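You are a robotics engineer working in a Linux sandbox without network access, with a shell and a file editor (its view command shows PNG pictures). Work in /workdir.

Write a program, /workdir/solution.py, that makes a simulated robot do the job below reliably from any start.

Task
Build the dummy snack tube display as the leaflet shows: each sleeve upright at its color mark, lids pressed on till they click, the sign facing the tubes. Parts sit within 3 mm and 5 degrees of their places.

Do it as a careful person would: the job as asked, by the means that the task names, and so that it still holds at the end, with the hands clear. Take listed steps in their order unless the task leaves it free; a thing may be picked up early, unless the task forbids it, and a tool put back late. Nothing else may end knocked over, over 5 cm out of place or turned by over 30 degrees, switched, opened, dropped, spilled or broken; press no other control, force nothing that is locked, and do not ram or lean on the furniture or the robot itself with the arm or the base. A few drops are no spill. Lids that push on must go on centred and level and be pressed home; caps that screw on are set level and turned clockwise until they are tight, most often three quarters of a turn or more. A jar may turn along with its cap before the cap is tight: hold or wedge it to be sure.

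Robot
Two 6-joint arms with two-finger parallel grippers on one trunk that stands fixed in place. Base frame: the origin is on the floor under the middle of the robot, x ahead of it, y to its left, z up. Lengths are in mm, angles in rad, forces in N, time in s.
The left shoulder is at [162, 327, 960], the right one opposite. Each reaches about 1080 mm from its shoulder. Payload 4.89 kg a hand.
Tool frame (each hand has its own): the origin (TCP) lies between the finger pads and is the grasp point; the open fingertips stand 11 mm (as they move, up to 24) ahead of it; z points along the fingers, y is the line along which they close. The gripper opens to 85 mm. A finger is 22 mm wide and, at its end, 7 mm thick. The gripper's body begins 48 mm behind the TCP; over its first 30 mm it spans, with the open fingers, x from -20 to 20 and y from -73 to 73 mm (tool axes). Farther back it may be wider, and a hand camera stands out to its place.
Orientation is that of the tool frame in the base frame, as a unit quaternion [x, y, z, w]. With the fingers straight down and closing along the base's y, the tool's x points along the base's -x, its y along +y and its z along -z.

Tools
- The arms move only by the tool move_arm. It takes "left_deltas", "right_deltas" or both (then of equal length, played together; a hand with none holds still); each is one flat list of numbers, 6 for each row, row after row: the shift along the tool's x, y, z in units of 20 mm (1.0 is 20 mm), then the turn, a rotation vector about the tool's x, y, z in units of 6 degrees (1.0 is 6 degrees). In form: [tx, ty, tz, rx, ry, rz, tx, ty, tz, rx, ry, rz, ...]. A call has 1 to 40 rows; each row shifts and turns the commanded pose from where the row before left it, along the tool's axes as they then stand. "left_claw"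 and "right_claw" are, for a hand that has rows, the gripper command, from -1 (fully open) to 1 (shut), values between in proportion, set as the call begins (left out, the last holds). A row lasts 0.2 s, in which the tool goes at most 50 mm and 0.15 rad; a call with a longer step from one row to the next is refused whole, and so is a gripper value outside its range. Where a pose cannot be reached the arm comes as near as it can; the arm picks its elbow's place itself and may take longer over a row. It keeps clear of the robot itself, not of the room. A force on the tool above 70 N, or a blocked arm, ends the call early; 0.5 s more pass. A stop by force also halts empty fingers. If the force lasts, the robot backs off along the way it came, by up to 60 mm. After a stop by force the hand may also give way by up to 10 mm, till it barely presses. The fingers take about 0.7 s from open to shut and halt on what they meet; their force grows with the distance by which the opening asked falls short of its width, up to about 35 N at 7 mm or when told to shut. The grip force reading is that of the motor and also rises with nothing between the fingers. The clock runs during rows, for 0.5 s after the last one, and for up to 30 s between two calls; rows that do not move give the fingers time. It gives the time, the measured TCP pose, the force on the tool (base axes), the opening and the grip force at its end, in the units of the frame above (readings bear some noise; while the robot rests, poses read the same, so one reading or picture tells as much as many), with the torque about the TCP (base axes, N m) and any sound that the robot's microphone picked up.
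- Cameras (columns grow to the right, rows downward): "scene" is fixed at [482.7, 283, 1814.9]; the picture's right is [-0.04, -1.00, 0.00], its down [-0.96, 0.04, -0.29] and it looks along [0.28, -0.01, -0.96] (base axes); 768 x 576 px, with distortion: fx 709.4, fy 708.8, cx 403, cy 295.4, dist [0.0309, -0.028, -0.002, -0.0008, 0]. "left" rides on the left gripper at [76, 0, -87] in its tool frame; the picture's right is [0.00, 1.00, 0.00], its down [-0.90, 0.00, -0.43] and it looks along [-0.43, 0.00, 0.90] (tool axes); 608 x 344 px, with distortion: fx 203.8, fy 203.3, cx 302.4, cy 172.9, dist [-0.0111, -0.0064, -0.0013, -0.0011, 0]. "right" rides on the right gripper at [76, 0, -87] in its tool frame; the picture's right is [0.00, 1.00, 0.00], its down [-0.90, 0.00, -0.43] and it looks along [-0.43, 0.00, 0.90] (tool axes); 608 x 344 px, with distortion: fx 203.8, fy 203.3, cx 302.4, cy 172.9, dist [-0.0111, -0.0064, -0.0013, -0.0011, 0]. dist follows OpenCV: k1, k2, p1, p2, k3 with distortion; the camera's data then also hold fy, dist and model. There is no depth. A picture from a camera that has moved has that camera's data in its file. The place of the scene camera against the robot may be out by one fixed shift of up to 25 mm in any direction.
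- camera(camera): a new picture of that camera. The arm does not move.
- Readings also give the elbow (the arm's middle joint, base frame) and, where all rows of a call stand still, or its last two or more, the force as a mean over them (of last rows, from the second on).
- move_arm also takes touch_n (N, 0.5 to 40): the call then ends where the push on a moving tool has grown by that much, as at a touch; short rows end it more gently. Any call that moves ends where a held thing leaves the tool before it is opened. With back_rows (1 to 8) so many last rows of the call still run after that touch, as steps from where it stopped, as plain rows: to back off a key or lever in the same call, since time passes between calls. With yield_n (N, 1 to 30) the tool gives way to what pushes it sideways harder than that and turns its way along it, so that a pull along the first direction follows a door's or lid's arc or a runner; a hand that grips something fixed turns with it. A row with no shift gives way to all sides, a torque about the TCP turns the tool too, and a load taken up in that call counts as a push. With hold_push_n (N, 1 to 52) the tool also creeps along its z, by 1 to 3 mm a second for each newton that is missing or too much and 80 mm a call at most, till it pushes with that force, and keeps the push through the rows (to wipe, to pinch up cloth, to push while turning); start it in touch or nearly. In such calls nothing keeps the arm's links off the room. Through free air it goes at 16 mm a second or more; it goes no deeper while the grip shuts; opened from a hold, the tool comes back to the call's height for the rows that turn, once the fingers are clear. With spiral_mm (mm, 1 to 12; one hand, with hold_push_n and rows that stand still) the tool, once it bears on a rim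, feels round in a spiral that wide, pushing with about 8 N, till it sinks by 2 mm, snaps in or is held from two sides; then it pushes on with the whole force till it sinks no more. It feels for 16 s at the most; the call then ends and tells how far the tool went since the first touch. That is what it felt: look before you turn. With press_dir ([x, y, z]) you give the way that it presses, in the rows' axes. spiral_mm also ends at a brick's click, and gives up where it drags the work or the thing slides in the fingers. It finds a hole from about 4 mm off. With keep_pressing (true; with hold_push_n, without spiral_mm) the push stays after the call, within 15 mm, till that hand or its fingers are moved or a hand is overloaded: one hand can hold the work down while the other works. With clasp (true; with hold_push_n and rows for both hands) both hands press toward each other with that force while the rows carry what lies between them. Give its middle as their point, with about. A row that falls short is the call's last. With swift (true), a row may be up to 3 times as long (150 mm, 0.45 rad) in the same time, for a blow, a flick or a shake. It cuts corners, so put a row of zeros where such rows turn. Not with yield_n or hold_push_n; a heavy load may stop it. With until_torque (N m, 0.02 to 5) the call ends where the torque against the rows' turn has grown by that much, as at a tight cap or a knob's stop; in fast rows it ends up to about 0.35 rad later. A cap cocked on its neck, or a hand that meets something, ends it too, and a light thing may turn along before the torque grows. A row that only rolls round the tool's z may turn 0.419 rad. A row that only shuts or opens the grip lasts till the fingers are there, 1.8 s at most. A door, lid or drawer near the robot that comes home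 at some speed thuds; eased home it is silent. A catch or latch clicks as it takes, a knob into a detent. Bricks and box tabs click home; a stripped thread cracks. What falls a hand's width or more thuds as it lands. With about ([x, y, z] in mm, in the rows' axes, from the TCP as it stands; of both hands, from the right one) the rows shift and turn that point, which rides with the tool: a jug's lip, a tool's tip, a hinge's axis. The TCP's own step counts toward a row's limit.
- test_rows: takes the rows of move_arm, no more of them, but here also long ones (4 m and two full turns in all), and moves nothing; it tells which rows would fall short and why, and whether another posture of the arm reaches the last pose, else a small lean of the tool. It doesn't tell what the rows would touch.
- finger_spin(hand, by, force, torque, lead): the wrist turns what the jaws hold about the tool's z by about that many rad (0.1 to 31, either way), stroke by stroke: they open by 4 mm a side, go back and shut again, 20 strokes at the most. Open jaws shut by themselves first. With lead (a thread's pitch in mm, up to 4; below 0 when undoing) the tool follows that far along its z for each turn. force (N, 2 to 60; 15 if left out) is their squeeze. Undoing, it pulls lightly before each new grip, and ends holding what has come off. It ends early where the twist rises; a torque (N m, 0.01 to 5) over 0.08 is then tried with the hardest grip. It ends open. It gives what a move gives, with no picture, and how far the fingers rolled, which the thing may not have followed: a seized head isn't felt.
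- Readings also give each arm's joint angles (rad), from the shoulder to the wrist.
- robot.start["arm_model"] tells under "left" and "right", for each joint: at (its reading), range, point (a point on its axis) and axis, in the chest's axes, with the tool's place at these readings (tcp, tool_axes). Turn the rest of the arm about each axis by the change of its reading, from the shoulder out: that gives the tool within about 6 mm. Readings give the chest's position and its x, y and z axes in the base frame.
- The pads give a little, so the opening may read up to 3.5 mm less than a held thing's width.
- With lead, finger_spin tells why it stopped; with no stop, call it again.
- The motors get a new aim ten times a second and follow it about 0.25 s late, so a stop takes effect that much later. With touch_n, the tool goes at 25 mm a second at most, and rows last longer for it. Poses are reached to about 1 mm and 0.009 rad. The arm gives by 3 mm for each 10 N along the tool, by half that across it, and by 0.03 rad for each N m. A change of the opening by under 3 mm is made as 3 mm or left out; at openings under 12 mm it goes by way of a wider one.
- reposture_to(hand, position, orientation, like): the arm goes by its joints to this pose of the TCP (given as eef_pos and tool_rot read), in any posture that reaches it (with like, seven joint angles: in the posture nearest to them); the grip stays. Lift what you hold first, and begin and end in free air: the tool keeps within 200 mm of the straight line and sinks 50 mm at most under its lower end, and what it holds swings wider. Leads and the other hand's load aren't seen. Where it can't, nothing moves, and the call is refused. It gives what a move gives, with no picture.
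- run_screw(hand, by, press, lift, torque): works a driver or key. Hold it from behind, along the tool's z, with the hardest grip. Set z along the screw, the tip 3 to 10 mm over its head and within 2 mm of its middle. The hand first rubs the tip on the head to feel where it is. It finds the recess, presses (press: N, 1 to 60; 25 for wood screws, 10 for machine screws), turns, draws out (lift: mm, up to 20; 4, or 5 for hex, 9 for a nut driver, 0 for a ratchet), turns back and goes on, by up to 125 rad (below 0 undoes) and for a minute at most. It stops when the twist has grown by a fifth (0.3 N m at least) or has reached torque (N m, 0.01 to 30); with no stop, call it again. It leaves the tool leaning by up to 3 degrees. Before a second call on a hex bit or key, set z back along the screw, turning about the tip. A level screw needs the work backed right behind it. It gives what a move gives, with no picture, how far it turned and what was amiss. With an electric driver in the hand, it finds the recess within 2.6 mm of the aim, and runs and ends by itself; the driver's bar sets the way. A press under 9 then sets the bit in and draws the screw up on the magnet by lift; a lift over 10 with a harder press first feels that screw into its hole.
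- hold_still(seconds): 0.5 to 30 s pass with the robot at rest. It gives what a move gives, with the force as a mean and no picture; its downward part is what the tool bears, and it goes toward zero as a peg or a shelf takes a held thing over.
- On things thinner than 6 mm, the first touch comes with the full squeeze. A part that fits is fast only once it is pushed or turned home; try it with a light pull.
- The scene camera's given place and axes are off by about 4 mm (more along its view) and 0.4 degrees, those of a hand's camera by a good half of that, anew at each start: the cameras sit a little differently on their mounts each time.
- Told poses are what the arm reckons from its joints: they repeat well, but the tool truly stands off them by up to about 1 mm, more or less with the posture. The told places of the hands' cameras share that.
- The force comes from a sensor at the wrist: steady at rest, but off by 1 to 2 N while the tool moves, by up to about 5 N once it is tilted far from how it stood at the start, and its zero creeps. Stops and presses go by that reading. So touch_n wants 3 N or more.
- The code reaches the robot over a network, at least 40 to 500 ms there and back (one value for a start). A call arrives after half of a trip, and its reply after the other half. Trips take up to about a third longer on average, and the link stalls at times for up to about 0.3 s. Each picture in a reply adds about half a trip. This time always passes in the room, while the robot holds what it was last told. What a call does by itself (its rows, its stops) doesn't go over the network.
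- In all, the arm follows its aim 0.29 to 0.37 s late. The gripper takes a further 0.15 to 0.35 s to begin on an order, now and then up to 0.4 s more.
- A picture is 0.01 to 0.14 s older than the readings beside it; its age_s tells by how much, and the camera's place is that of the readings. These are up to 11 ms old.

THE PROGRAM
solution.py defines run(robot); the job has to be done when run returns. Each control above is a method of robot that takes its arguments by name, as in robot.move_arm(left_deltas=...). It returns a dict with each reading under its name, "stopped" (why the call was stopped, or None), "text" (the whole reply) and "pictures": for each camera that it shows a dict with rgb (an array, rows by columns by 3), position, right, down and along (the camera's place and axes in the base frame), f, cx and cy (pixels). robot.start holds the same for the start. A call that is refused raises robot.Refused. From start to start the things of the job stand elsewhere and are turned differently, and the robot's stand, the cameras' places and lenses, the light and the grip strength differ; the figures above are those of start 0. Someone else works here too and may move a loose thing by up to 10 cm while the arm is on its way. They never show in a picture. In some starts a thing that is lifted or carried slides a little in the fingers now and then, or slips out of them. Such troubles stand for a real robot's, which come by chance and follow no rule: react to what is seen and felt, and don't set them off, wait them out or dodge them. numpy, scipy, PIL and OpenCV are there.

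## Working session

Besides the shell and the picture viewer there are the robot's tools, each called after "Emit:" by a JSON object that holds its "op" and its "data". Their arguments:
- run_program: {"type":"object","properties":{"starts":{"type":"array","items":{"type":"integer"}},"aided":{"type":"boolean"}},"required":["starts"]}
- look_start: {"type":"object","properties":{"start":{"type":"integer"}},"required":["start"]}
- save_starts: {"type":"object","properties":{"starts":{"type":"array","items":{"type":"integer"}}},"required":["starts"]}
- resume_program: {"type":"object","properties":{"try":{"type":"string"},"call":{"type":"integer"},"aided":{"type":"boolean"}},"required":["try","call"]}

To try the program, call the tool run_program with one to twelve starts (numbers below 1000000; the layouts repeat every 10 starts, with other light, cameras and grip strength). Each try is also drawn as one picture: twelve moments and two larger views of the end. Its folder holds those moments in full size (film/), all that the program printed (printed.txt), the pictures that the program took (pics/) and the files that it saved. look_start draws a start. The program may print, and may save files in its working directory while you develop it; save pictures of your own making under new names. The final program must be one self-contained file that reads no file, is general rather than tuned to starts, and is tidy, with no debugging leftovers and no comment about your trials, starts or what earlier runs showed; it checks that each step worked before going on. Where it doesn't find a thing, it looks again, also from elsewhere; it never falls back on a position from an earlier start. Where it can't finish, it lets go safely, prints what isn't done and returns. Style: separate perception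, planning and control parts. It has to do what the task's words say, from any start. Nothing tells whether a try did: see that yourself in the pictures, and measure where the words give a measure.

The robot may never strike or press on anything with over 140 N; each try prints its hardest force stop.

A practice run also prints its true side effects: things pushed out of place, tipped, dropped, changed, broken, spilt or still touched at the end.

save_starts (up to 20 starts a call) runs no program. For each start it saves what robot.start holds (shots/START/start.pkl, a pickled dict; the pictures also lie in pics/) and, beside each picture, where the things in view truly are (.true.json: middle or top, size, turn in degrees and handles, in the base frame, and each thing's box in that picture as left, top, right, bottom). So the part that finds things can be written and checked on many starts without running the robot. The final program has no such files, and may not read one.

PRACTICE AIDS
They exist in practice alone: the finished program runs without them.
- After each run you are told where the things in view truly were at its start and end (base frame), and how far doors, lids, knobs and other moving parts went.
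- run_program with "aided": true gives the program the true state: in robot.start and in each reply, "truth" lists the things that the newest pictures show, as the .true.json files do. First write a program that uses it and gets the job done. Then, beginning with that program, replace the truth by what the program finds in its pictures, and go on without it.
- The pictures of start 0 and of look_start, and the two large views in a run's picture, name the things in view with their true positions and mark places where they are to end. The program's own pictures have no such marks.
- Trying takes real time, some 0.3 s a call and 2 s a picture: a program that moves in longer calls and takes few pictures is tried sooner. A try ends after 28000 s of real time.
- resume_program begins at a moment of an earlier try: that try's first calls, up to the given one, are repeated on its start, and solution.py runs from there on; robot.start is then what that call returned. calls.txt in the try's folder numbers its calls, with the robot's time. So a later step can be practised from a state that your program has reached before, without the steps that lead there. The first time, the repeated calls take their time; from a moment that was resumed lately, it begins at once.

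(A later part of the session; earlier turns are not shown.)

```bash
cd /workdir/dev; wc -l p*.py
```

```text
   263 p0_head.py
   504 p1_see.py
   548 p1_world.py
   738 p2_plan.py
   162 p3_ctl.py
   650 p4_job.py
  2865 total
```

```bash
cd /workdir/dev; cat p0_head.py; cat p1_world.py
```

```text
"""Builds the snack tube display: weights, cores, sleeves, lids, then the sign.

The file has five parts: the model of the things, perception, planning, control and the job.
Lengths are in mm, angles in rad, forces in N, places in the robot's base frame.
"""
import collections
import itertools
import math
from dataclasses import dataclass, field, replace
from functools import cached_property, partial

import cv2
import numpy as np
from scipy.sparse.csgraph import dijkstra
from scipy.spatial.distance import cdist
from scipy.spatial.transform import Rotation

# ======================================================================================
# The things
# ======================================================================================

UP = np.array([0.0, 0.0, 1.0])
NOMINAL_TABLE_Z = 740.0
COLORS = ("green", "pink", "blue")

# The stand's x runs along it and its y from the marks to the slot. The sign is printed on its -y face.
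BOXES = {"stand": (270.0, 120.0, 23.0), "sign": (200.0, 3.0, 180.0), "rest": (120.0, 56.0, 21.0),
         "leaflet": (420.0, 4.0, 297.0)}
STAND_HALF, STAND_HEIGHT = (135.0, 60.0), 23.0
POCKET_X, POCKET_Y, POCKET_DEPTH = (-87.0, 0.0, 87.0), -14.0, 5.0
MARK_HALF, MARK_Y = (26.0, 6.5), -53.5
SLOT_HALF, SLOT_Y, SLOT_DEPTH = (101.0, 1.9), 46.05, 17.0
SIGN_HALF, SIGN_HEIGHT, SIGN_STRIPE = 100.0, 180.0, 6.0
SIGN_SAG = 28.0     # how far the held sign can slide down between the pads before it is lost
REST_HALF, REST_HEIGHT, REST_FLOOR = (60.0, 28.0), 21.0, 5.0
LEAFLET_LEAN = math.radians(30)

DISC_HEIGHT, KNOB_RADIUS, KNOB_TOP_RADIUS = 9.5, 11.0, 9.4
CORE_TOP_RADIUS, CORE_TAPER, CORE_BORE = 21.8, 2.5, 11.5
SLEEVE_BORE, SLEEVE_BAND = 24.3, 6.5


@dataclass(frozen=True)
class Shape:
    """A round part: its size, where and how hard it is gripped, and how it joins the display."""
    radius: float
    height: float
    grip_width: float
    tip_height: float       # of the fingertips over the part's foot
    squeeze: float          # how far the opening asked falls short of the width
    seat: float             # of its foot over the pocket's floor, once it is home
    entry: float            # the same, where it first meets what it goes on


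SHAPES = {
    "weight": Shape(27.0, 29.0, 22.0, 12.0, 22.0, 0.0, POCKET_DEPTH),
    "core": Shape(24.0, 82.5, 48.0, 52.0, 20.0, DISC_HEIGHT, 29.0),
    "sleeve": Shape(27.0, 86.0, 54.0, 56.0, 4.0, DISC_HEIGHT, DISC_HEIGHT + 82.5),
    "lid": Shape(29.35, 14.5, 59.0, 2.0, 7.0, DISC_HEIGHT + 74.0, DISC_HEIGHT + 86.0),
}
DISC = Shape(27.0, DISC_HEIGHT, 54.0, -3.0, 20.0, 0.0, 0.0)      # by which an overturned weight is gripped
FALLEN_TILTS = {"weight": (2.27, np.pi), "core": (np.pi / 2,), "sleeve": (np.pi / 2,), "lid": ()}


def wrap(angle):
    return (angle + np.pi) % (2 * np.pi) - np.pi


def unit(v):
    return v / np.maximum(np.linalg.norm(v, axis=-1, keepdims=True), 1e-9)


def heading(angle):
    return np.array([math.cos(angle), math.sin(angle), 0.0])


def turn_z(angle):
    c, s = math.cos(angle), math.sin(angle)
    return np.array([[c, -s, 0.0], [s, c, 0.0], [0.0, 0.0, 1.0]])


def turn(vector):
    return Rotation.from_rotvec(vector).as_matrix()


@dataclass(frozen=True, eq=False)
class Frame:
    """A place and its axes (the columns of R)."""
    p: np.ndarray
    R: np.ndarray = field(default_factory=lambda: np.eye(3))

    def __matmul__(self, other):
        axes = self.R @ other.R     # squared up, as rounding errors would grow from fit to fit
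        return Frame(self.p + self.R @ other.p, 1.5 * axes - 0.5 * axes @ axes.T @ axes)

    def inverse(self):
        return Frame(-self.R.T @ self.p, self.R.T)

    def to_world(self, points):
        return np.asarray(points, float) @ self.R.T + self.p

    def to_local(self, points):
        return (np.asarray(points, float) - self.p) @ self.R

    def shifted(self, by):
        return Frame(self.p + by, self.R)

    def turned(self, vector, about):
        """Turned by a rotation vector in the base's axes about a point."""
        spin = turn(vector)
        return Frame(about + spin @ (self.p - about), spin @ self.R)

    def carry(self, balls):
        """Balls (x, y, z, radius) given in this frame, in the base's."""
        return np.c_[self.to_world(balls[:, :3]), balls[:, 3]]

    @property
    def yaw(self):
        return math.atan2(self.R[1, 0], self.R[0, 0])

    @property
    def tilt(self):
        return math.acos(np.clip(self.R[2, 2], -1, 1))


ORIGIN = Frame(np.zeros(3))


def angle_between(a, b):
    return Rotation.from_matrix(a.R.T @ b.R).magnitude()


def standing(x, y, z, yaw=0.0):
    return Frame(np.array([x, y, z], float), turn_z(yaw))


def upside_down(height):
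    """The frame of a thing of this height, turned over in its place, in its own."""
    return Frame(height * UP, np.diag([1.0, -1.0, -1.0]))


def axes_along(directions):
    """Axes with these z and a level x."""
    z = unit(directions)
    x = unit(np.cross(z, UP) + [1e-7, 0, 0])
    return np.stack([x, np.cross(z, x), z], -1)


def grid(*axes):
    return np.stack(np.meshgrid(*axes, indexing="ij"), -1).reshape(-1, len(axes)).astype(float)


# In the tool frame: the hand's camera and the middle of the shut pads.
HAND_CAMERA = Frame(np.array([75.7, 0.0, -87.0]), turn([0, -0.4453, 0]) @ turn_z(np.pi / 2))
PAD = np.array([0.0, 0.0, 9.0])


def fingertip_reach(opening):
    """How far the fingertips stand ahead of the TCP; they swing on a parallel linkage."""
    return math.sqrt(57.5 ** 2 - (opening / 2 - 5.7) ** 2) - 33.0


def between_pads(grip):
    """The sign's frame in the tool's, once the fingers have pressed it flat between them."""
    normal = grip.R[:, 1]
    flat = turn(np.cross(normal, [0, np.sign(normal[1]), 0])) @ grip.R
    return Frame(PAD - flat @ (grip.to_local(PAD) * [1, 0, 1]), flat)


def hand_balls(opening):
    """The hand as balls (x, y, z, radius) in the tool frame."""
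    half, tip = opening / 2, fingertip_reach(opening)
    balls = []
    for side in (-1, 1):
        for x in (-7.0, 0.0, 7.0):
            balls += [(x, side * (half + 3.7), tip - back, 4.0) for back in (4, 11, 18, 26)]
        balls += [(x, side * (half + 7.5), tip - 16, 4.5) for x in (-6.0, 6.0)]
        for x in (-6.0, 6.0):
            balls += [(x, side * (half + 8), tip - 27, 7.5), (x, side * (half + 10), tip - 40, 9.5),
                      (x, side * (half + 22), tip - 51, 9.5)]
        for share in (0.3, 0.65, 1.0):
            z = (tip - 51) * (1 - share) - 84 * share
            balls += [(x, side * ((half + 22) * (1 - share) + 52 * share), z, 12.0) for x in (-8.0, 8.0)]
        balls += [(x, side * (half + 7), tip - 45, 7.5) for x in (-12.0, 12.0)]
        balls += [(x, side * (half / 2 + 10), (tip - 105) / 2, 9.0) for x in (-11.0, 11.0)]
        balls += [(x, side * 10, -62.0, 13.0) for x in (-8.0, 8.0)] + [(0.0, side * 22, -82.0, 22.0)]
    balls += [(0.0, 0.0, -105.0, 41.0), (0.0, 0.0, -140.0, 46.0)]
    balls += [(82.0, 0.0, -97.0, 22.0), (55.0, 0.0, -112.0, 12.0)]
    balls += [(-48.0, y, z, 22.0) for y in (-15.0, 15.0) for z in (-112.0, -132.0)]
    return np.array(balls)


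@dataclass(eq=False)
class Thing:
    """Something on the table. Its frame's origin is the middle of its foot."""
    kind: str
    frame: Frame
    error: float = 30.0     # how well its place is known
    sure: bool = True       # false while it may have been moved or have fallen
    votes: np.ndarray = field(default_factory=lambda: np.zeros(len(COLORS)))

    @property
    def color(self):
        """A sleeve's colour, once enough of its side has been seen."""
        return COLORS[self.votes.argmax()] if self.votes.max() > 5 + 0.7 * self.votes.sum() else None

    @property
    def upright(self):
        return self.frame.tilt < 0.1

    @property
    def half(self):
        """Half of its size along its own axes."""
        if self.kind in SHAPES:
            shape = SHAPES[self.kind]
            return np.array([shape.radius, shape.radius, shape.height / 2])
        return np.array(BOXES[self.kind]) / 2

    @property
    def centre(self):
        return self.frame.to_world(self.half[2] * UP)

    def surface(self):
        """Points that span its hull."""
        if self.kind in SHAPES:
            angles = np.arange(20) * np.pi / 10
            ring = np.stack([np.cos(angles), np.sin(angles), 0 * angles], 1)
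            levels = [(self.half[0], 0.0), (self.half[0], 2 * self.half[2])]
            if self.kind == "weight":
                levels[1:] = [(self.half[0], DISC_HEIGHT), (KNOB_RADIUS, 2 * self.half[2])]
            return self.frame.to_world(np.vstack([radius * ring + z * UP for radius, z in levels]))
        shares = np.linspace(-1, 1, 7)
        return self.frame.to_world(grid(shares, (-1, 1), shares + 1) * self.half)

    def distance(self, points):
        """How far points lie outside of it."""
        local = self.frame.to_local(points)
        if self.kind not in SHAPES:
            gaps = [np.abs(local - self.half[2] * UP) - self.half]
        else:
            across, pieces = np.hypot(local[..., 0], local[..., 1]), [(self.half[0], self.half[2])]
            if self.kind == "weight":
                pieces = [(self.half[0], DISC_HEIGHT / 2), (KNOB_RADIUS, self.half[2])]
            gaps = [np.stack([across - radius, np.abs(local[..., 2] - half) - half], -1) for radius, half in pieces]
        return np.minimum.reduce([np.linalg.norm(np.maximum(gap, 0), axis=-1) + np.minimum(gap.max(-1), 0)
                                  for gap in gaps])


def resting(kind, place, yaw=0.0, tilt=0.0):
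    """The frame of a thing that rests with its middle over a place, its top tilted toward its +y."""
    thing = Thing(kind, Frame(np.zeros(3), turn_z(yaw) @ turn([-tilt, 0, 0])))
    return thing.frame.shifted(place - np.r_[thing.centre[:2], thing.surface()[:, 2].min()])


def leaning(kind, stand):
    """The frames in which a round part may rest on the table and lean on one of the stand's sides."""
    wall = grid([0], np.arange(-70, 70), np.linspace(0, STAND_HEIGHT, 12))
    for tilt in np.radians(np.arange(-165, 166, 10)):
        part = Thing(kind, resting(kind, np.zeros(3), 0.0, tilt))
        touch = wall[part.distance(wall) < 0.5, 1].min()
        for quarter, (along, across) in enumerate([STAND_HALF, STAND_HALF[::-1]] * 2):
            side = stand.frame @ standing(0, 0, 0, quarter * np.pi / 2)
            yield from (side @ part.frame.shifted((x, across - touch, 0)) for x in np.arange(-along, along + 1, 5))


def small_motion(values):
    return Frame(np.array(values[:3], float), turn(values[3:6]))


def refit(sightings, frame, pivot, spread, reaches=(4.0, 2.5, 1.5, 1.5)):
    """Fits a thing's frame to its edges. Returns the frame and the fit.

    The spread tells how far it may shift along and turn about the pivot's axes, and the glow.
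    """
    free = np.flatnonzero(spread)

    def placed(values):
        full = np.zeros(7)
        full[free] = values
        return pivot @ small_motion(full) @ pivot.inverse() @ frame, full[6]

    def model(values):
        moved, glow = placed(values)
        return [(sighting.view.frame.inverse() @ moved, glow) for sighting in sightings]

    fit = adjust(sightings, model, np.array(spread, float)[free], reaches)
    return placed(fit.values)[0], fit


def rate(view, kind, frame, depth):
    """How well a thing with this frame suits the picture, and the share of its outline that is in sight."""
    edges, share = edge_scores(view, kind, frame.p[None], frame.R, depth)
    return edges[0] * math.sqrt(color_scores(view, kind, frame.p[None], frame.R, depth, glare=True)[0]), share[0]


def facing_pixels(view, frame, points, normals, depth, least_cosine=0.08):
    """The pixels of those of a thing's points that are in sight and face the camera."""
    local = view.frame.to_local(frame.to_world(points))
    facing = (unit(frame.to_local(view.frame.p) - points) * normals).sum(-1) > least_cosine
    return view.lens(local[view.unhidden(local, depth) & facing])


def color_counts(view, frame, points, normals, depth):
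    """How many of those show each of the sleeves' colours."""
    pixels = facing_pixels(view, frame, points, normals, depth)
    return np.array([view.at(view.colors[name], pixels).sum() for name in COLORS], float)


def side_colors(view, sleeve, depth, heights=(20, 35, 50, 65, 75)):
    normals = np.array([heading(angle) for angle in np.arange(36) * np.pi / 18 for _ in heights])
    points = SHAPES["sleeve"].radius * normals + np.outer(np.tile(heights, 36), UP)
    return color_counts(view, sleeve.frame, points, normals, depth)


def end_evidence(view, part, depth):
    """How clearly a picture shows that a part lies this way round, not end for end; 1 or -1 is clear.

    A sleeve has a silver band round its foot, a core has a dark bore in its foot.
    """
    top, evidence = SHAPES[part.kind].height, 0.0
    if part.kind == "sleeve":
        at_top, at_foot = (side_colors(view, part, depth, heights).max()
                           for heights in ((top - 2.5, top - 4), (2.5, 4)))
        evidence = (at_top - at_foot) / 30
    ring = np.array([heading(angle) for angle in np.arange(12) * np.pi / 6])
    for z, side in ((0.0, -1), (top, 1)) if part.kind == "core" else ():
        middle, rim = (view.at(view.rgb, facing_pixels(view, part.frame, radius * ring + z * UP, side * UP, depth, 0.2))
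                       for radius in (CORE_BORE - 6, CORE_BORE + 6))
        if min(len(middle), len(rim)) > 8:
            evidence += side * math.tanh((middle.mean() / (rim.mean() + 1) - 0.86) / 0.1)
    return evidence


FOUND = 0.6         # the least score of a thing that is found anew
FAINT = 0.35        # the same, where nothing better is found
STILL_THERE = 0.42  # the least score of a thing that is seen where it is expected
PART_HEIGHT = 86.0  # no part stands taller on the table


class World:
    """What is known of the table, kept up to date from the pictures."""

    def __init__(self):
        self.table_z = NOMINAL_TABLE_Z
        self.cameras = {"scene": Calibration(30.0), "left": Calibration(2.5), "right": Calibration(2.5)}
        self.stand = self.leaflet = self.rest = self.sign = None
        self.stand_home = None          # the stand's frame as measured from many sides
        self.marks = None               # the colour at each pocket
        self.loose = []                 # the parts that are not yet in the display
        self.stacks = ([], [], [])      # the parts at each pocket, from the bottom up
        self.held = self.holder = self.grip = None      # a thing, the hand's name, its frame in the tool's
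        self.last_seen = None           # the place of the thing that was last missed
        self.fell_from = 0.0            # the height of its top over the table
        self.ruled_out = []             # (kind, place) of what looked like a part and was none
        self.trodden = []               # places on which things have stood: the table spans them
< truncated lines 356-559 >
...  known = any(other.kind == guess.kind and other.sure and other.distance(guess.centre) < 3
                    for other in self.things())
        if known or not seated and sunk > (3.5 if guess.kind == "weight" else 5):
            return 0.0
        ratings = sorted(rate(view, guess.kind, guess.frame, depth) for view, depth in zip(views, depths))
        scores, shares = np.array(ratings).T
        score = np.average(scores, weights=np.minimum(np.arange(len(scores)) + 0.5, 1))
        if guess.frame.tilt > 0.2:
            score = (scores[shares > 0.6] + 0.15).min(initial=score)
        if guess.kind == "sleeve":
            guess.votes = sum(side_colors(view, guess, depth) for view, depth in zip(views, depths))
            if guess.color is None:
                return 0.0
        return score + 0.15 * math.tanh(sum(end_evidence(view, guess, depth) for view, depth in zip(views, depths)))

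    def _settled(self, part, views, depths):
        """A part's frame, set right on the ground if the views agree with that."""
        kind, frame = part.kind, Frame(part.frame.p, axes_along(part.frame.R[:, 2]))
        for tilt in (0.0, np.pi / 2, np.pi):
            rested = Thing(kind, resting(kind, self.ground_under(part.centre), frame.yaw, tilt))
            askew, gap = abs(frame.tilt - tilt), np.linalg.norm(rested.centre - part.centre)
            if askew < 0.15 and gap < 7:
                rested.frame = refit([Sighting(view, kind, depth) for view, depth in zip(views, depths)], rested.frame,
                                     Frame(rested.centre), [4, 4, 0, 0, 0, 0.1 * math.sin(tilt), 0.3])[0]
                poorer = self._credit(part, views, depths) - self._credit(rested, views, depths)
                if poorer < 0.05 or askew < 0.07 and gap < 2.5:
                    return rested.frame
        return frame

    # ---- following what is known

    def measure(self, view, part, least_share=0.45):
        """Fits a resting part anew. Tells whether it is there, or None if too little of it is in sight."""
        depth, error = view.depth_of(self.things([part])), view.error(part.frame.p)
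        if rate(view, part.kind, part.frame, depth)[1] < least_share:
            return None
        slack = 1.5 * max(min(part.error, 5.0), min(error, 5.0)) + 1
        reach = np.clip(slack * view.focal[0] / np.linalg.norm(part.centre - view.frame.p), 3, 7)
        frame, fit = refit([Sighting(view, part.kind, depth)], part.frame, Frame(part.centre),
                           [slack, slack, 0, 0, 0, 0 if part.upright else 0.1, 0.3], (reach, 2.5, 1.5, 1.5))
        score, share = rate(view, part.kind, frame, depth)
        if score < STILL_THERE and (fit.match < 0.55 or error > 1.5):
            return False if share > 0.75 and score < 0.25 and fit.match < 0.45 else None
        if error <= part.error + 0.3 or np.linalg.norm(frame.p - part.frame.p) > slack:
            part.frame, part.error = frame, error
        if part.kind == "sleeve":
            part.votes = part.votes + side_colors(view, part, depth)
        return True

    def review(self, view):
        """Checks the loose parts that are well in sight, doubting those that are gone. Returns those seen."""
        seen = []
        for part in self.loose:
            near = part is not self.held and part.sure and view.error(part.frame.p) < view.calibration.slack + 4
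            there = self.measure(view, part) if near else None
            if there:
                seen.append(part)
            elif there is False:
                self.doubt(part)
        return seen

    def measure_stand(self, view, also=()):
        """Fits the stand anew in a hand's view. Tells whether it is seen.

        Unless the picture clearly shows that it has moved, it is taken to be near its home.
        """
        depth, home = view.depth_of(self.things() + list(also)), self.stand_home
        if home:
            frame, fit = self._fit_stand(view, depth, home, [1.2, 1.2, 0.5, 0, 0, 0.005])
            moved = np.abs(Thing("stand", frame).surface() - Thing("stand", home).surface()).max()
            if fit.count > 25 and fit.match > (0.45 if moved < 2 else 0.7):
                self.move_stand(frame)
                self.stand_home = frame if moved > 3 else home
            if fit.count <= 25 or fit.match > 0.45:
                return True
        places = grid(*[np.arange(-130, 131, 8.0)] * 2, [0]) + self.stand.frame.p
        roughs = [self.stand.frame] + [frame for _, frame in find(view, "stand", places, depth, 0.0, 2)]
        tries = [self._fit_stand(view, depth, rough, [3, 3, 1 if home else 4, 0, 0, 0.02]) for rough in roughs]
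        frame, fit = max(tries, key=lambda pair: pair[1].match * (pair[1].count > 40))
        if fit.count <= 40 or fit.match < 0.7:
            return False
        self.move_stand(frame)
        self.stand_home = home and frame
        return True

    @staticmethod
    def _fit_stand(view, depth, rough, slack):
        return refit([Sighting(view, "stand", depth)], rough, rough, slack + [0.3], (6.0, 3.0, 2.0, 1.5, 1.5))

    def register(self, view, slack):
        """Corrects the place of a view's camera by the stand. Tells whether that is seen well enough."""
        rough, depth = view.frame, view.depth_of(self.things() + [self.held] * bool(self.held))
        fit = adjust([Sighting(view, "stand", depth)],
                     lambda values: [((rough @ small_motion(values)).inverse() @ self.stand.frame, values[6])],
                     [slack] * 3 + [0.005] * 3 + [0.3], (4.0, 3.0, 2.0, 1.5))
        if fit.match > 0.45:
            view.frame = rough @ small_motion(fit.values)
        return fit.match > 0.45

    def calibrate_hand(self, name, views):
        """Fits the true place of a hand's camera to several views of the stand; the first time also the stand's."""
        stand, first = self.stand.frame, self.stand_home is None
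        sightings = [Sighting(view, "stand", view.depth_of(self.things())) for view in views]

        def placed(values):
            return Frame(stand.p + values[:3], turn_z(values[3]) @ stand.R)

        def model(values):
            frame, correction = placed(values), small_motion(values[4:10])
            return [((view.told @ correction @ small_motion(own)).inverse() @ frame, own[6])
                    for view, own in zip(views, values[10:].reshape(-1, 7))]

        of_stand = [6, 6, 6, 0.03] if first else [0.01, 0.01, 0.01, 0.0001]
        of_camera, of_view = [3, 3, 3, 0.006, 0.006, 0.006], [0.2, 0.2, 0.2, 0.0007, 0.0007, 0.0007, 0.4]
        fit = adjust(sightings, model, of_stand + of_camera + of_view * len(views), (9.0, 6.0, 3.0, 2.0, 1.5, 1.5))
        if fit.match < (0.87 if first else 0.75):
            return False
        self.cameras[name] = Calibration(0.0 if first else 1.0, small_motion(fit.values[4:10]))
        self.move_stand(placed(fit.values))
        self.stand_home, self.table_z = self.stand.frame, self.stand.frame.p[2]
        for view in views:
            view.frame, view.calibration = view.told @ self.cameras[name].correction, self.cameras[name]
        return True

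    def align_scene(self, view, stand_as_seen):
        """Corrects the scene camera, and all that it has found, by the stand's true place."""
        shift = self.stand.frame.p - stand_as_seen
        for thing in self.things([self.stand]):
            thing.frame, thing.error = thing.frame.shifted(shift), 4.0
        rough = view.frame = view.frame.shifted(shift)
        self.register(view, 15.0)
        self.cameras["scene"] = view.calibration = Calibration(2.0, view.told.inverse() @ view.frame)
        for thing, tilt in [(self.leaflet, LEAFLET_LEAN), (self.rest, 0.0)] + [(part, 0.0) for part in self.loose]:
            if thing:
                ray = rough.to_local(thing.centre) @ view.frame.R.T
                place = view.frame.p + ray * (thing.centre[2] - view.frame.p[2]) / ray[2]
                thing.frame = resting(thing.kind, np.r_[place[:2], self.table_z], thing.frame.yaw, tilt)
        if self.rest:
            self.sign.frame = self.rest.frame.shifted(REST_FLOOR * UP)
        self.trodden = [thing.frame.p for thing in self.things()]

    def read_marks(self, views):
        counts = np.zeros((3, len(COLORS)))
        for view in views:
            depth = view.depth_of(self.things())
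            for index, x in enumerate(POCKET_X):
                points = grid(x + np.linspace(-20, 20, 5), MARK_Y + np.array([-2, 2]), [STAND_HEIGHT])
                counts[index] += color_counts(view, self.stand.frame, points, UP, depth)
        order = max(itertools.permutations(range(3)), key=lambda order: counts[range(3), order].sum())
        if (counts[range(3), order] > 5).sum() >= 2:
            self.marks = [COLORS[index] for index in order]
        return self.marks

    def measure_held(self, view, tool):
        """Sees whether the held part has slid or turned between the pads, and how. Tells whether it is seen.

        A slide is believed only if it suits the picture clearly better, a turn the more so, above all a lid's.
        """
        kind, before, depth = self.held.kind, tool @ self.grip, view.depth_of([])
        pads, slack = tool @ Frame(np.array([0.0, 0.0, 8.0])), np.array([2, 0.3, 2, 0.004, 0.025, 0])

        def fitted(frame, shares, doubt):
            sighting = Sighting(view, kind, depth, self.stand, aloft=True)
            frame, fit = refit([sighting], frame, pads, [*slack * shares, 0.3], (2.5, 2.0, 1.5, 1.5))
            return fit.match - doubt - (1.2 if kind == "lid" else 0.3) * angle_between(frame, before), fit.match, frame

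        def slid(angle):
            tipped = before.turned(angle * tool.R[:, 1], pads.p)
            places = tipped.p + grid(np.arange(-15, 16, 1.5), [0], np.arange(-12, 25, 1.5)) @ tool.R.T
            return Frame(places[edge_scores(view, kind, places, tipped.R, depth, aloft=True)[0].argmax()], tipped.R)

        tries = [unmoved := fitted(before, [0.2, 1, 0.2, 1, 0.15, 1], 0.0)]
        if unmoved[1] < 0.8:
            tries += [fitted(frame, [1, 1, 1, 1, 0.1, 1], 0.05) for frame in (before, slid(0.0))]
            tries += [fitted(slid(angle), 1, 0.1) for angle in np.radians(np.arange(-33, 34, 3))]
        _, match, frame = best = max(tries, key=lambda fit: fit[0])
        if match > 0.28 and best is not unmoved:
            self.grip = tool.inverse() @ frame
        self.held.frame = tool @ self.grip
        return match > 0.28

    def measure_held_sign(self, view, tool):
        """The same for the sign. Held off its middle, it is much more likely to turn than to slide."""
        before, pads = tool @ self.grip, tool @ Frame(PAD)
        sighting = Sighting(view, "sign", view.depth_of(self.things()), self.stand, aloft=True)
        slides = ([way * before.R[:, 0] for way in (0, -8, -4, 4, 8)]
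                  + [way * before.R[:, 2] for way in np.arange(8, -SIGN_SAG, -4) if way])

        def fitted(angle, slide):
            frame, fit = refit([sighting], before.turned(angle * tool.R[:, 1], pads.p).shifted(slide), pads,
                               [0.7, 0.8, 0.7, 0.003, 0.015 if angle else 0.004, 0.003, 0.3], (2.5, 2.0, 1.5, 1.5))
            doubt = 0.08 * bool(angle) + 0.3 * abs(angle) + 0.17 * slide.any()
            return fit.match * (fit.count > 40) - doubt, frame

        tries = [fitted(angle, slide) for angle in np.radians(np.arange(-15, 16, 1.5)) for slide in slides]
        score, frame = max(tries, key=lambda fit: fit[0])
        if score > max(fitted(0.0, slides[0])[0], 0.25):
            self.grip = between_pads(tool.inverse() @ frame)
        self.held.frame = tool @ self.grip

    def measure_placed(self, view, part, index):
        """Fits a part that has just been let go at a pocket. Tells whether it is seen in its place.

        Glare may wash out most of a weight's edges against the white stand.
        """
        depth = view.depth_of([thing for thing in self.things([part])
                               if np.linalg.norm((thing.frame.p - part.frame.p)[:2]) > 20])
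        slack, least = (0.4, 0.15) if part.kind == "weight" else (1.5, 0.3)
        frame, fit = refit([Sighting(view, part.kind, depth)], part.frame, Frame(part.centre),
                           [slack, slack, slack / 2, 0, 0, 0, 0.3], (3.5, 2.0, 1.5, 1.5))
        part.frame = frame
        return (min(edge_scores(view, part.kind, frame.p[None], frame.R, depth)[0][0], fit.match) > least
                and np.linalg.norm(frame.p - self.pocket(index) - SHAPES[part.kind].seat * UP) < 4.0)

    def measure_sign(self, views):
        """Fits the upright sign to some views, turning its frame round if it faces the other way."""
        sign = self.sign
        depths = [view.depth_of(self.things([sign])) for view in views]
        points = grid(np.linspace(-85, 85, 8), [0], np.linspace(30, 170, 6))
        redness = 0.0
        for view, depth, side in [(*pair, side) for pair in zip(views, depths) for side in (-1, 1)]:
            pixels = facing_pixels(view, sign.frame, points, np.array([0, side, 0]), depth, 0.2)
            redness -= side * (view.at(view.colors["red"], pixels).sum() - 0.25 * len(pixels))
        frame = sign.frame if redness >= 0 else sign.frame @ standing(0, 0, 0, np.pi)
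        sightings = [Sighting(view, "sign", depth, self.stand) for view, depth in zip(views, depths)]
        slack = sign.error + 2
        reaches = (12.0, 8.0, 5.0, 3.0, 2.0, 1.5) if slack > 4 else (4.0, 2.5, 1.5)
        tries = [refit(sightings, frame.turned(lean * frame.R[:, 0], frame.p), frame,
                       [slack, slack, slack / 4, 0.04, slack / 400, slack / 150, 0], reaches)
                 for lean in (0.0, 0.018, -0.018, 0.036, -0.036, 0.054, -0.054)]
        frame, fit = max(tries, key=lambda pair: pair[1].match)
        if abs(redness) < 4 or fit.match < 0.35 or fit.count < 60:
            return False
        sign.frame, sign.error, sign.sure = frame, 1.0, True
        return True

    def sign_is_gone(self, view):
        """Whether a view shows that the sign is no longer where it was measured."""
        sighting, frame = Sighting(view, "sign", view.depth_of(self.things([self.sign])), self.stand), self.sign.frame
        fit = refit([sighting], frame, frame, [1.5, 1.5, 0.5, 0.005, 0.002, 0.005, 0.3], (4.0, 2.0, 1.5))[1]
        return fit.count > 30 and fit.match < 0.42

    def sign_height(self, corner):
        """How high a point of the sign is over the stand's top."""
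        return self.slot().to_local(self.sign.frame.to_world(corner))[2] - SLOT_DEPTH

    def sign_is_in_slot(self):
        ends = np.array([[-SIGN_HALF, 0, 0], [SIGN_HALF, 0, 0]])
        return (np.abs(self.slot().to_local(self.sign.frame.to_world(ends)) - ends) < (4.5, 5.0, 6.0)).all()

    def sign_lean(self):
        """How far the middle of the sign in its slot is off toward the stand's back."""
        return self.slot().to_local(self.sign.frame.to_world(SIGN_HEIGHT * UP))[1] / 2
```

```bash
cd /workdir/dev; sed -n 88,300p p1_world.py
```

```text
        self.held = self.holder = self.grip = None      # a thing, the hand's name, its frame in the tool's
        self.last_seen = None           # the place of the thing that was last missed
        self.fell_from = 0.0            # the height of its top over the table
        self.ruled_out = []             # (kind, place) of what looked like a part and was none
        self.trodden = []               # places on which things have stood: the table spans them

    def things(self, without=()):
        every = [self.stand, self.leaflet, self.rest, self.sign, *self.loose, *itertools.chain(*self.stacks)]
        return [thing for thing in every if thing and thing is not self.held and thing not in without]

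    def lacking(self, kind):
        """How many parts of a kind are unaccounted for."""
        return 3 - sum(thing.kind == kind for thing in itertools.chain(self.loose, *self.stacks))

    def is_complete(self):
        return self.stand and self.sign and not any(self.lacking(kind) for kind in SHAPES)

    def headroom(self):
        """The height over the table below which there may be something that is not where it is thought to be."""
        if not (self.sign and self.sign.sure):
            return SIGN_HEIGHT + 40
        if self.marks is None or self.is_complete() and all(part.sure for part in self.loose):
            return PART_HEIGHT + 18
        return max(PART_HEIGHT + STAND_HEIGHT, self.fell_from) + 15

    def open_pockets(self, kind):
        """Those at which a part of this kind comes next."""
        return [index for index, stack in enumerate(self.stacks) if len(stack) == list(SHAPES).index(kind)]

    def pocket(self, index):
        """The middle of a pocket's floor."""
        return self.stand.frame.to_world([POCKET_X[index], POCKET_Y, STAND_HEIGHT - POCKET_DEPTH])

    def seat(self, index, kind):
        """Where the foot of the next part at a pocket belongs: centred on the part that is there."""
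        stack = self.stacks[index]
        middle = stack[-1].frame.p if stack else self.pocket(index)
        return np.r_[middle[:2], self.pocket(index)[2] + SHAPES[kind].seat]

    def slot(self):
        """The frame of the sign once it is home."""
        return self.stand.frame @ Frame(np.array([0.0, SLOT_Y, STAND_HEIGHT - SLOT_DEPTH]))

    def ground(self, step, near=None, within=750.0):
        """A grid of points on the table's plane, or on the stand where that is."""
        if self.stand is None:
            return grid(np.arange(350, 1200, step), np.arange(-1150, 1150, step), [self.table_z])
        offsets = grid(*[np.arange(-within, within, step)] * 2, [0])
        return self.ground_under((self.stand.frame.p if near is None else near)
                                 + offsets[np.linalg.norm(offsets, axis=1) < within])

    def work_area(self, step, rim=0.0):
        """A grid of points on the table between the places on which things have stood, and within a rim round those."""
        hull = cv2.convexHull(np.array(self.trodden)[:, :2].astype(np.float32))
        places = np.array([p for p in self.ground(step) if cv2.pointPolygonTest(hull, (p[0], p[1]), True) >= -rim])
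        return places * [1, 1, 0] + self.table_z * UP

    def ground_under(self, points, inset=0.0):
        """The points of the table, or of the stand's top, under these."""
        below = points * [1, 1, 0] + self.table_z * UP
        return below + np.multiply.outer(self.stand.distance(below + STAND_HEIGHT / 2 * UP) < -inset, STAND_HEIGHT * UP)

    def stands_free(self, part):
        """Whether a part stands upright on the table."""
        return part.frame.tilt < 0.01 and abs(part.frame.p[2] - self.table_z) < 1.5

    def move_stand(self, frame):
        """The parts in the display go along."""
        change = frame @ self.stand.frame.inverse()
        for thing in [self.stand, *itertools.chain(*self.stacks)]:
            thing.frame = change @ thing.frame

    def take_up(self, thing, holder, grip):
        self.held, self.holder, self.grip = thing, holder, grip

    def let_go(self):
        """Takes note that the held thing is out of the fingers, and returns it."""
        thing = self.held
        self.held = self.holder = self.grip = None
        return thing

    def doubt(self, thing):
        """Takes note that a thing may have been moved, or have fallen from where it was."""
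        thing.sure, self.last_seen = False, thing.centre
        self.fell_from = thing.surface()[:, 2].max() - self.table_z

    def rule_out(self, part):
        """Takes note that a part is not where it was thought to be, and so is unaccounted for."""
        self.loose.remove(part)
        self.ruled_out.append((part.kind, part.centre))

    def stack(self, part, index):
        part.sure = True
        self.loose.remove(part)
        self.stacks[index].append(part)

    def unstack(self, index):
        self.loose.append(self.stacks[index].pop())
        self.doubt(self.loose[-1])

    # ---- finding what is not known

    def survey(self, view, least=FOUND):
        """Looks for all that is unaccounted for."""
        if self.stand is None:
            self.stand = self._find_one(view, "stand", self.ground(8.0))
            if self.stand is None:
                return
        if self.leaflet is None:
            self.leaflet = self._find_one(view, "leaflet", self.ground(12.0, within=600.0), LEAFLET_LEAN)
        if self.rest is None and self.sign is None:
            ground = self.ground(7.0)
            self.rest = self._find_one(view, "rest", ground[ground[:, 2] < self.table_z + 1], least=0.55)
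            self.sign = self.rest and Thing("sign", self.rest.frame.shifted(REST_FLOOR * UP), self.rest.error)
        self._find_parts(view, least)

    def _find_one(self, view, kind, ground, tilt=0.0, least=0.65):
        found = find(view, kind, ground, view.depth_of(self.things()), tilt, 3)
        return Thing(kind, found[0][1], view.error(found[0][1].p)) if found and found[0][0] > least else None

    def _find_parts(self, view, least):
        """Once the work has begun, what is found wants a closer look.

        A part that was missed may have fallen over, and near its last place a poorer likeness will do.
        """
        begun, depth, ground = self.marks is not None, view.depth_of(self.things()), self.ground(4.0)
        ground, missed = ground[view.error(ground) < view.calibration.slack + 4.5], self.last_seen is not None
        found = [(score + 0.2 * (missed and math.dist(frame.p[:2], self.last_seen[:2]) < 200),
                  Thing(kind, frame, view.error(frame.p) + 1, not begun))
                 for kind in SHAPES if self.lacking(kind)
                 for tilt in (0.0,) + (begun and (missed or least < FOUND)) * FALLEN_TILTS[kind]
                 for score, frame in find(view, kind, ground, depth, tilt, self.lacking(kind) + 4)]
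        for score, part in sorted(found, key=lambda pair: -pair[0]):
            crowded = any(thing.distance(part.centre) < 6 for thing in self.things())
            ruled_out = any(kind == part.kind and math.dist(place, part.centre) < 40 for kind, place in self.ruled_out)
            if score < least or not self.lacking(part.kind) or crowded or ruled_out:
                continue
            self.measure(view, part)
            if not begun:
                self.trodden.append(part.frame.p)
            elif part.color and part.color in [thing.color for thing in self.things()]:
                continue
            self.loose.append(part)

    def locate(self, part, views):
        """Finds how a doubted part lies, near where it was. If it is not there, it is unaccounted for."""
        kind, shape = part.kind, SHAPES[part.kind]
        stacked = [other for other in itertools.chain(*self.stacks) if other.kind != kind]
        depths = [view.depth_of(self.things([part, *stacked])) for view in views]
        tries = []
        for rough in self._rough_frames(part, views, depths):
            for frame in (rough, rough @ upside_down(shape.height))[:1 + (shape.height > 40)]:
                guess = Thing(kind, frame, 1.0)
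                guess.frame = refit([Sighting(view, kind, depth) for view, depth in zip(views, depths)], frame,
                                    Frame(guess.centre, frame.R), [3, 3, 3, 0.1, 0.1, 0, 0.3], (3.0, 2.0, 1.5, 1.5))[0]
                tries.append((self._credit(guess, views, depths), guess))
        score, guess = max(tries, key=lambda pair: pair[0])
        if score < STILL_THERE:
            self.rule_out(part)
            return False
        part.error, part.sure, part.votes = 1.0, True, guess.votes
        self.ruled_out.clear()
        for index in self.open_pockets(kind):
            if self.is_seated(guess, index):
                part.frame = Frame(np.r_[guess.frame.p[:2], self.seat(index, kind)[2]])
                self.stack(part, index)
                return True
        part.frame = self._settled(guess, views, depths)
        return True

    def check_ends(self, part, views):
        """Turns a part's frame end for end if the views show it so. Tells whether they are clear about that."""
        evidence = sum(end_evidence(view, part, view.depth_of(self.things([part]))) for view in views)
        if evidence < 0:
            part.frame = part.frame @ upside_down(SHAPES[part.kind].height)
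        return abs(evidence) > 0.6

    def is_seated(self, part, index):
        """Whether a part is home at a pocket. A weight on the pocket's rim is only a little higher, at one side."""
        off = part.frame.p - self.seat(index, part.kind)
        highest = off[2] + SHAPES[part.kind].radius * math.sin(part.frame.tilt)
        return (part.upright and np.linalg.norm(off) < 3.5 and (part.kind != "weight" or highest < 2.6)
                and (part.kind != "sleeve" or part.color == self.marks[index]))

    def _rough_frames(self, part, views, depths):
        """Frames that suit the views: bred from ways to rest, to be seated or to lean, and from any pose at all."""
        kind, ground = part.kind, self.ground(4.0, part.centre, 135.0)
        groups = [[frame for view, depth in zip(views, depths) for _, frame in find(view, kind, ground, depth, tilt, 2)]
                  for tilt in (0.0,) + FALLEN_TILTS[kind]]
        groups += [[Frame(self.seat(index, kind)) for index in self.open_pockets(kind)],
                   [frame for frame in leaning(kind, self.stand) if math.dist(frame.p[:2], part.centre[:2]) < 150]]
        for group in filter(None, groups):
            yield swarm(views, depths, kind, np.array([Thing(kind, frame).centre for frame in group]),
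                        np.array([frame.R[:, 2] for frame in group]))
        random = np.random.default_rng(0)
        centres = np.r_[part.centre[:2], self.table_z] + random.uniform((-90, -90, 8), (90, 90, 160), (30000, 3))
        yield swarm(views, depths, kind, centres, random.normal(size=centres.shape))

    def _credit(self, guess, views, depths):
        """How well a guess at a part suits the views; nothing if it can't be so.

        Glare may wash out an upright part in one of the views. Any other pose has to suit them all.
        """
        if guess.kind == "lid" and guess.frame.tilt > np.pi / 2:
            guess.frame = guess.frame @ upside_down(SHAPES["lid"].height)
        points = guess.surface()
        sunk = (np.maximum(self.ground_under(points, 4.0)[:, 2] - POCKET_DEPTH, self.table_z) - points[:, 2]).max()
        seated = any(self.is_seated(guess, index) for index in self.open_pockets(guess.kind))
        known = any(other.kind == guess.kind and other.sure and other.distance(guess.centre) < 3
                    for other in self.things())
        if known or not seated and sunk > (3.5 if guess.kind == "weight" else 5):
            return 0.0
        ratings = sorted(rate(view, guess.kind, guess.frame, depth) for view, depth in zip(views, depths))
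```

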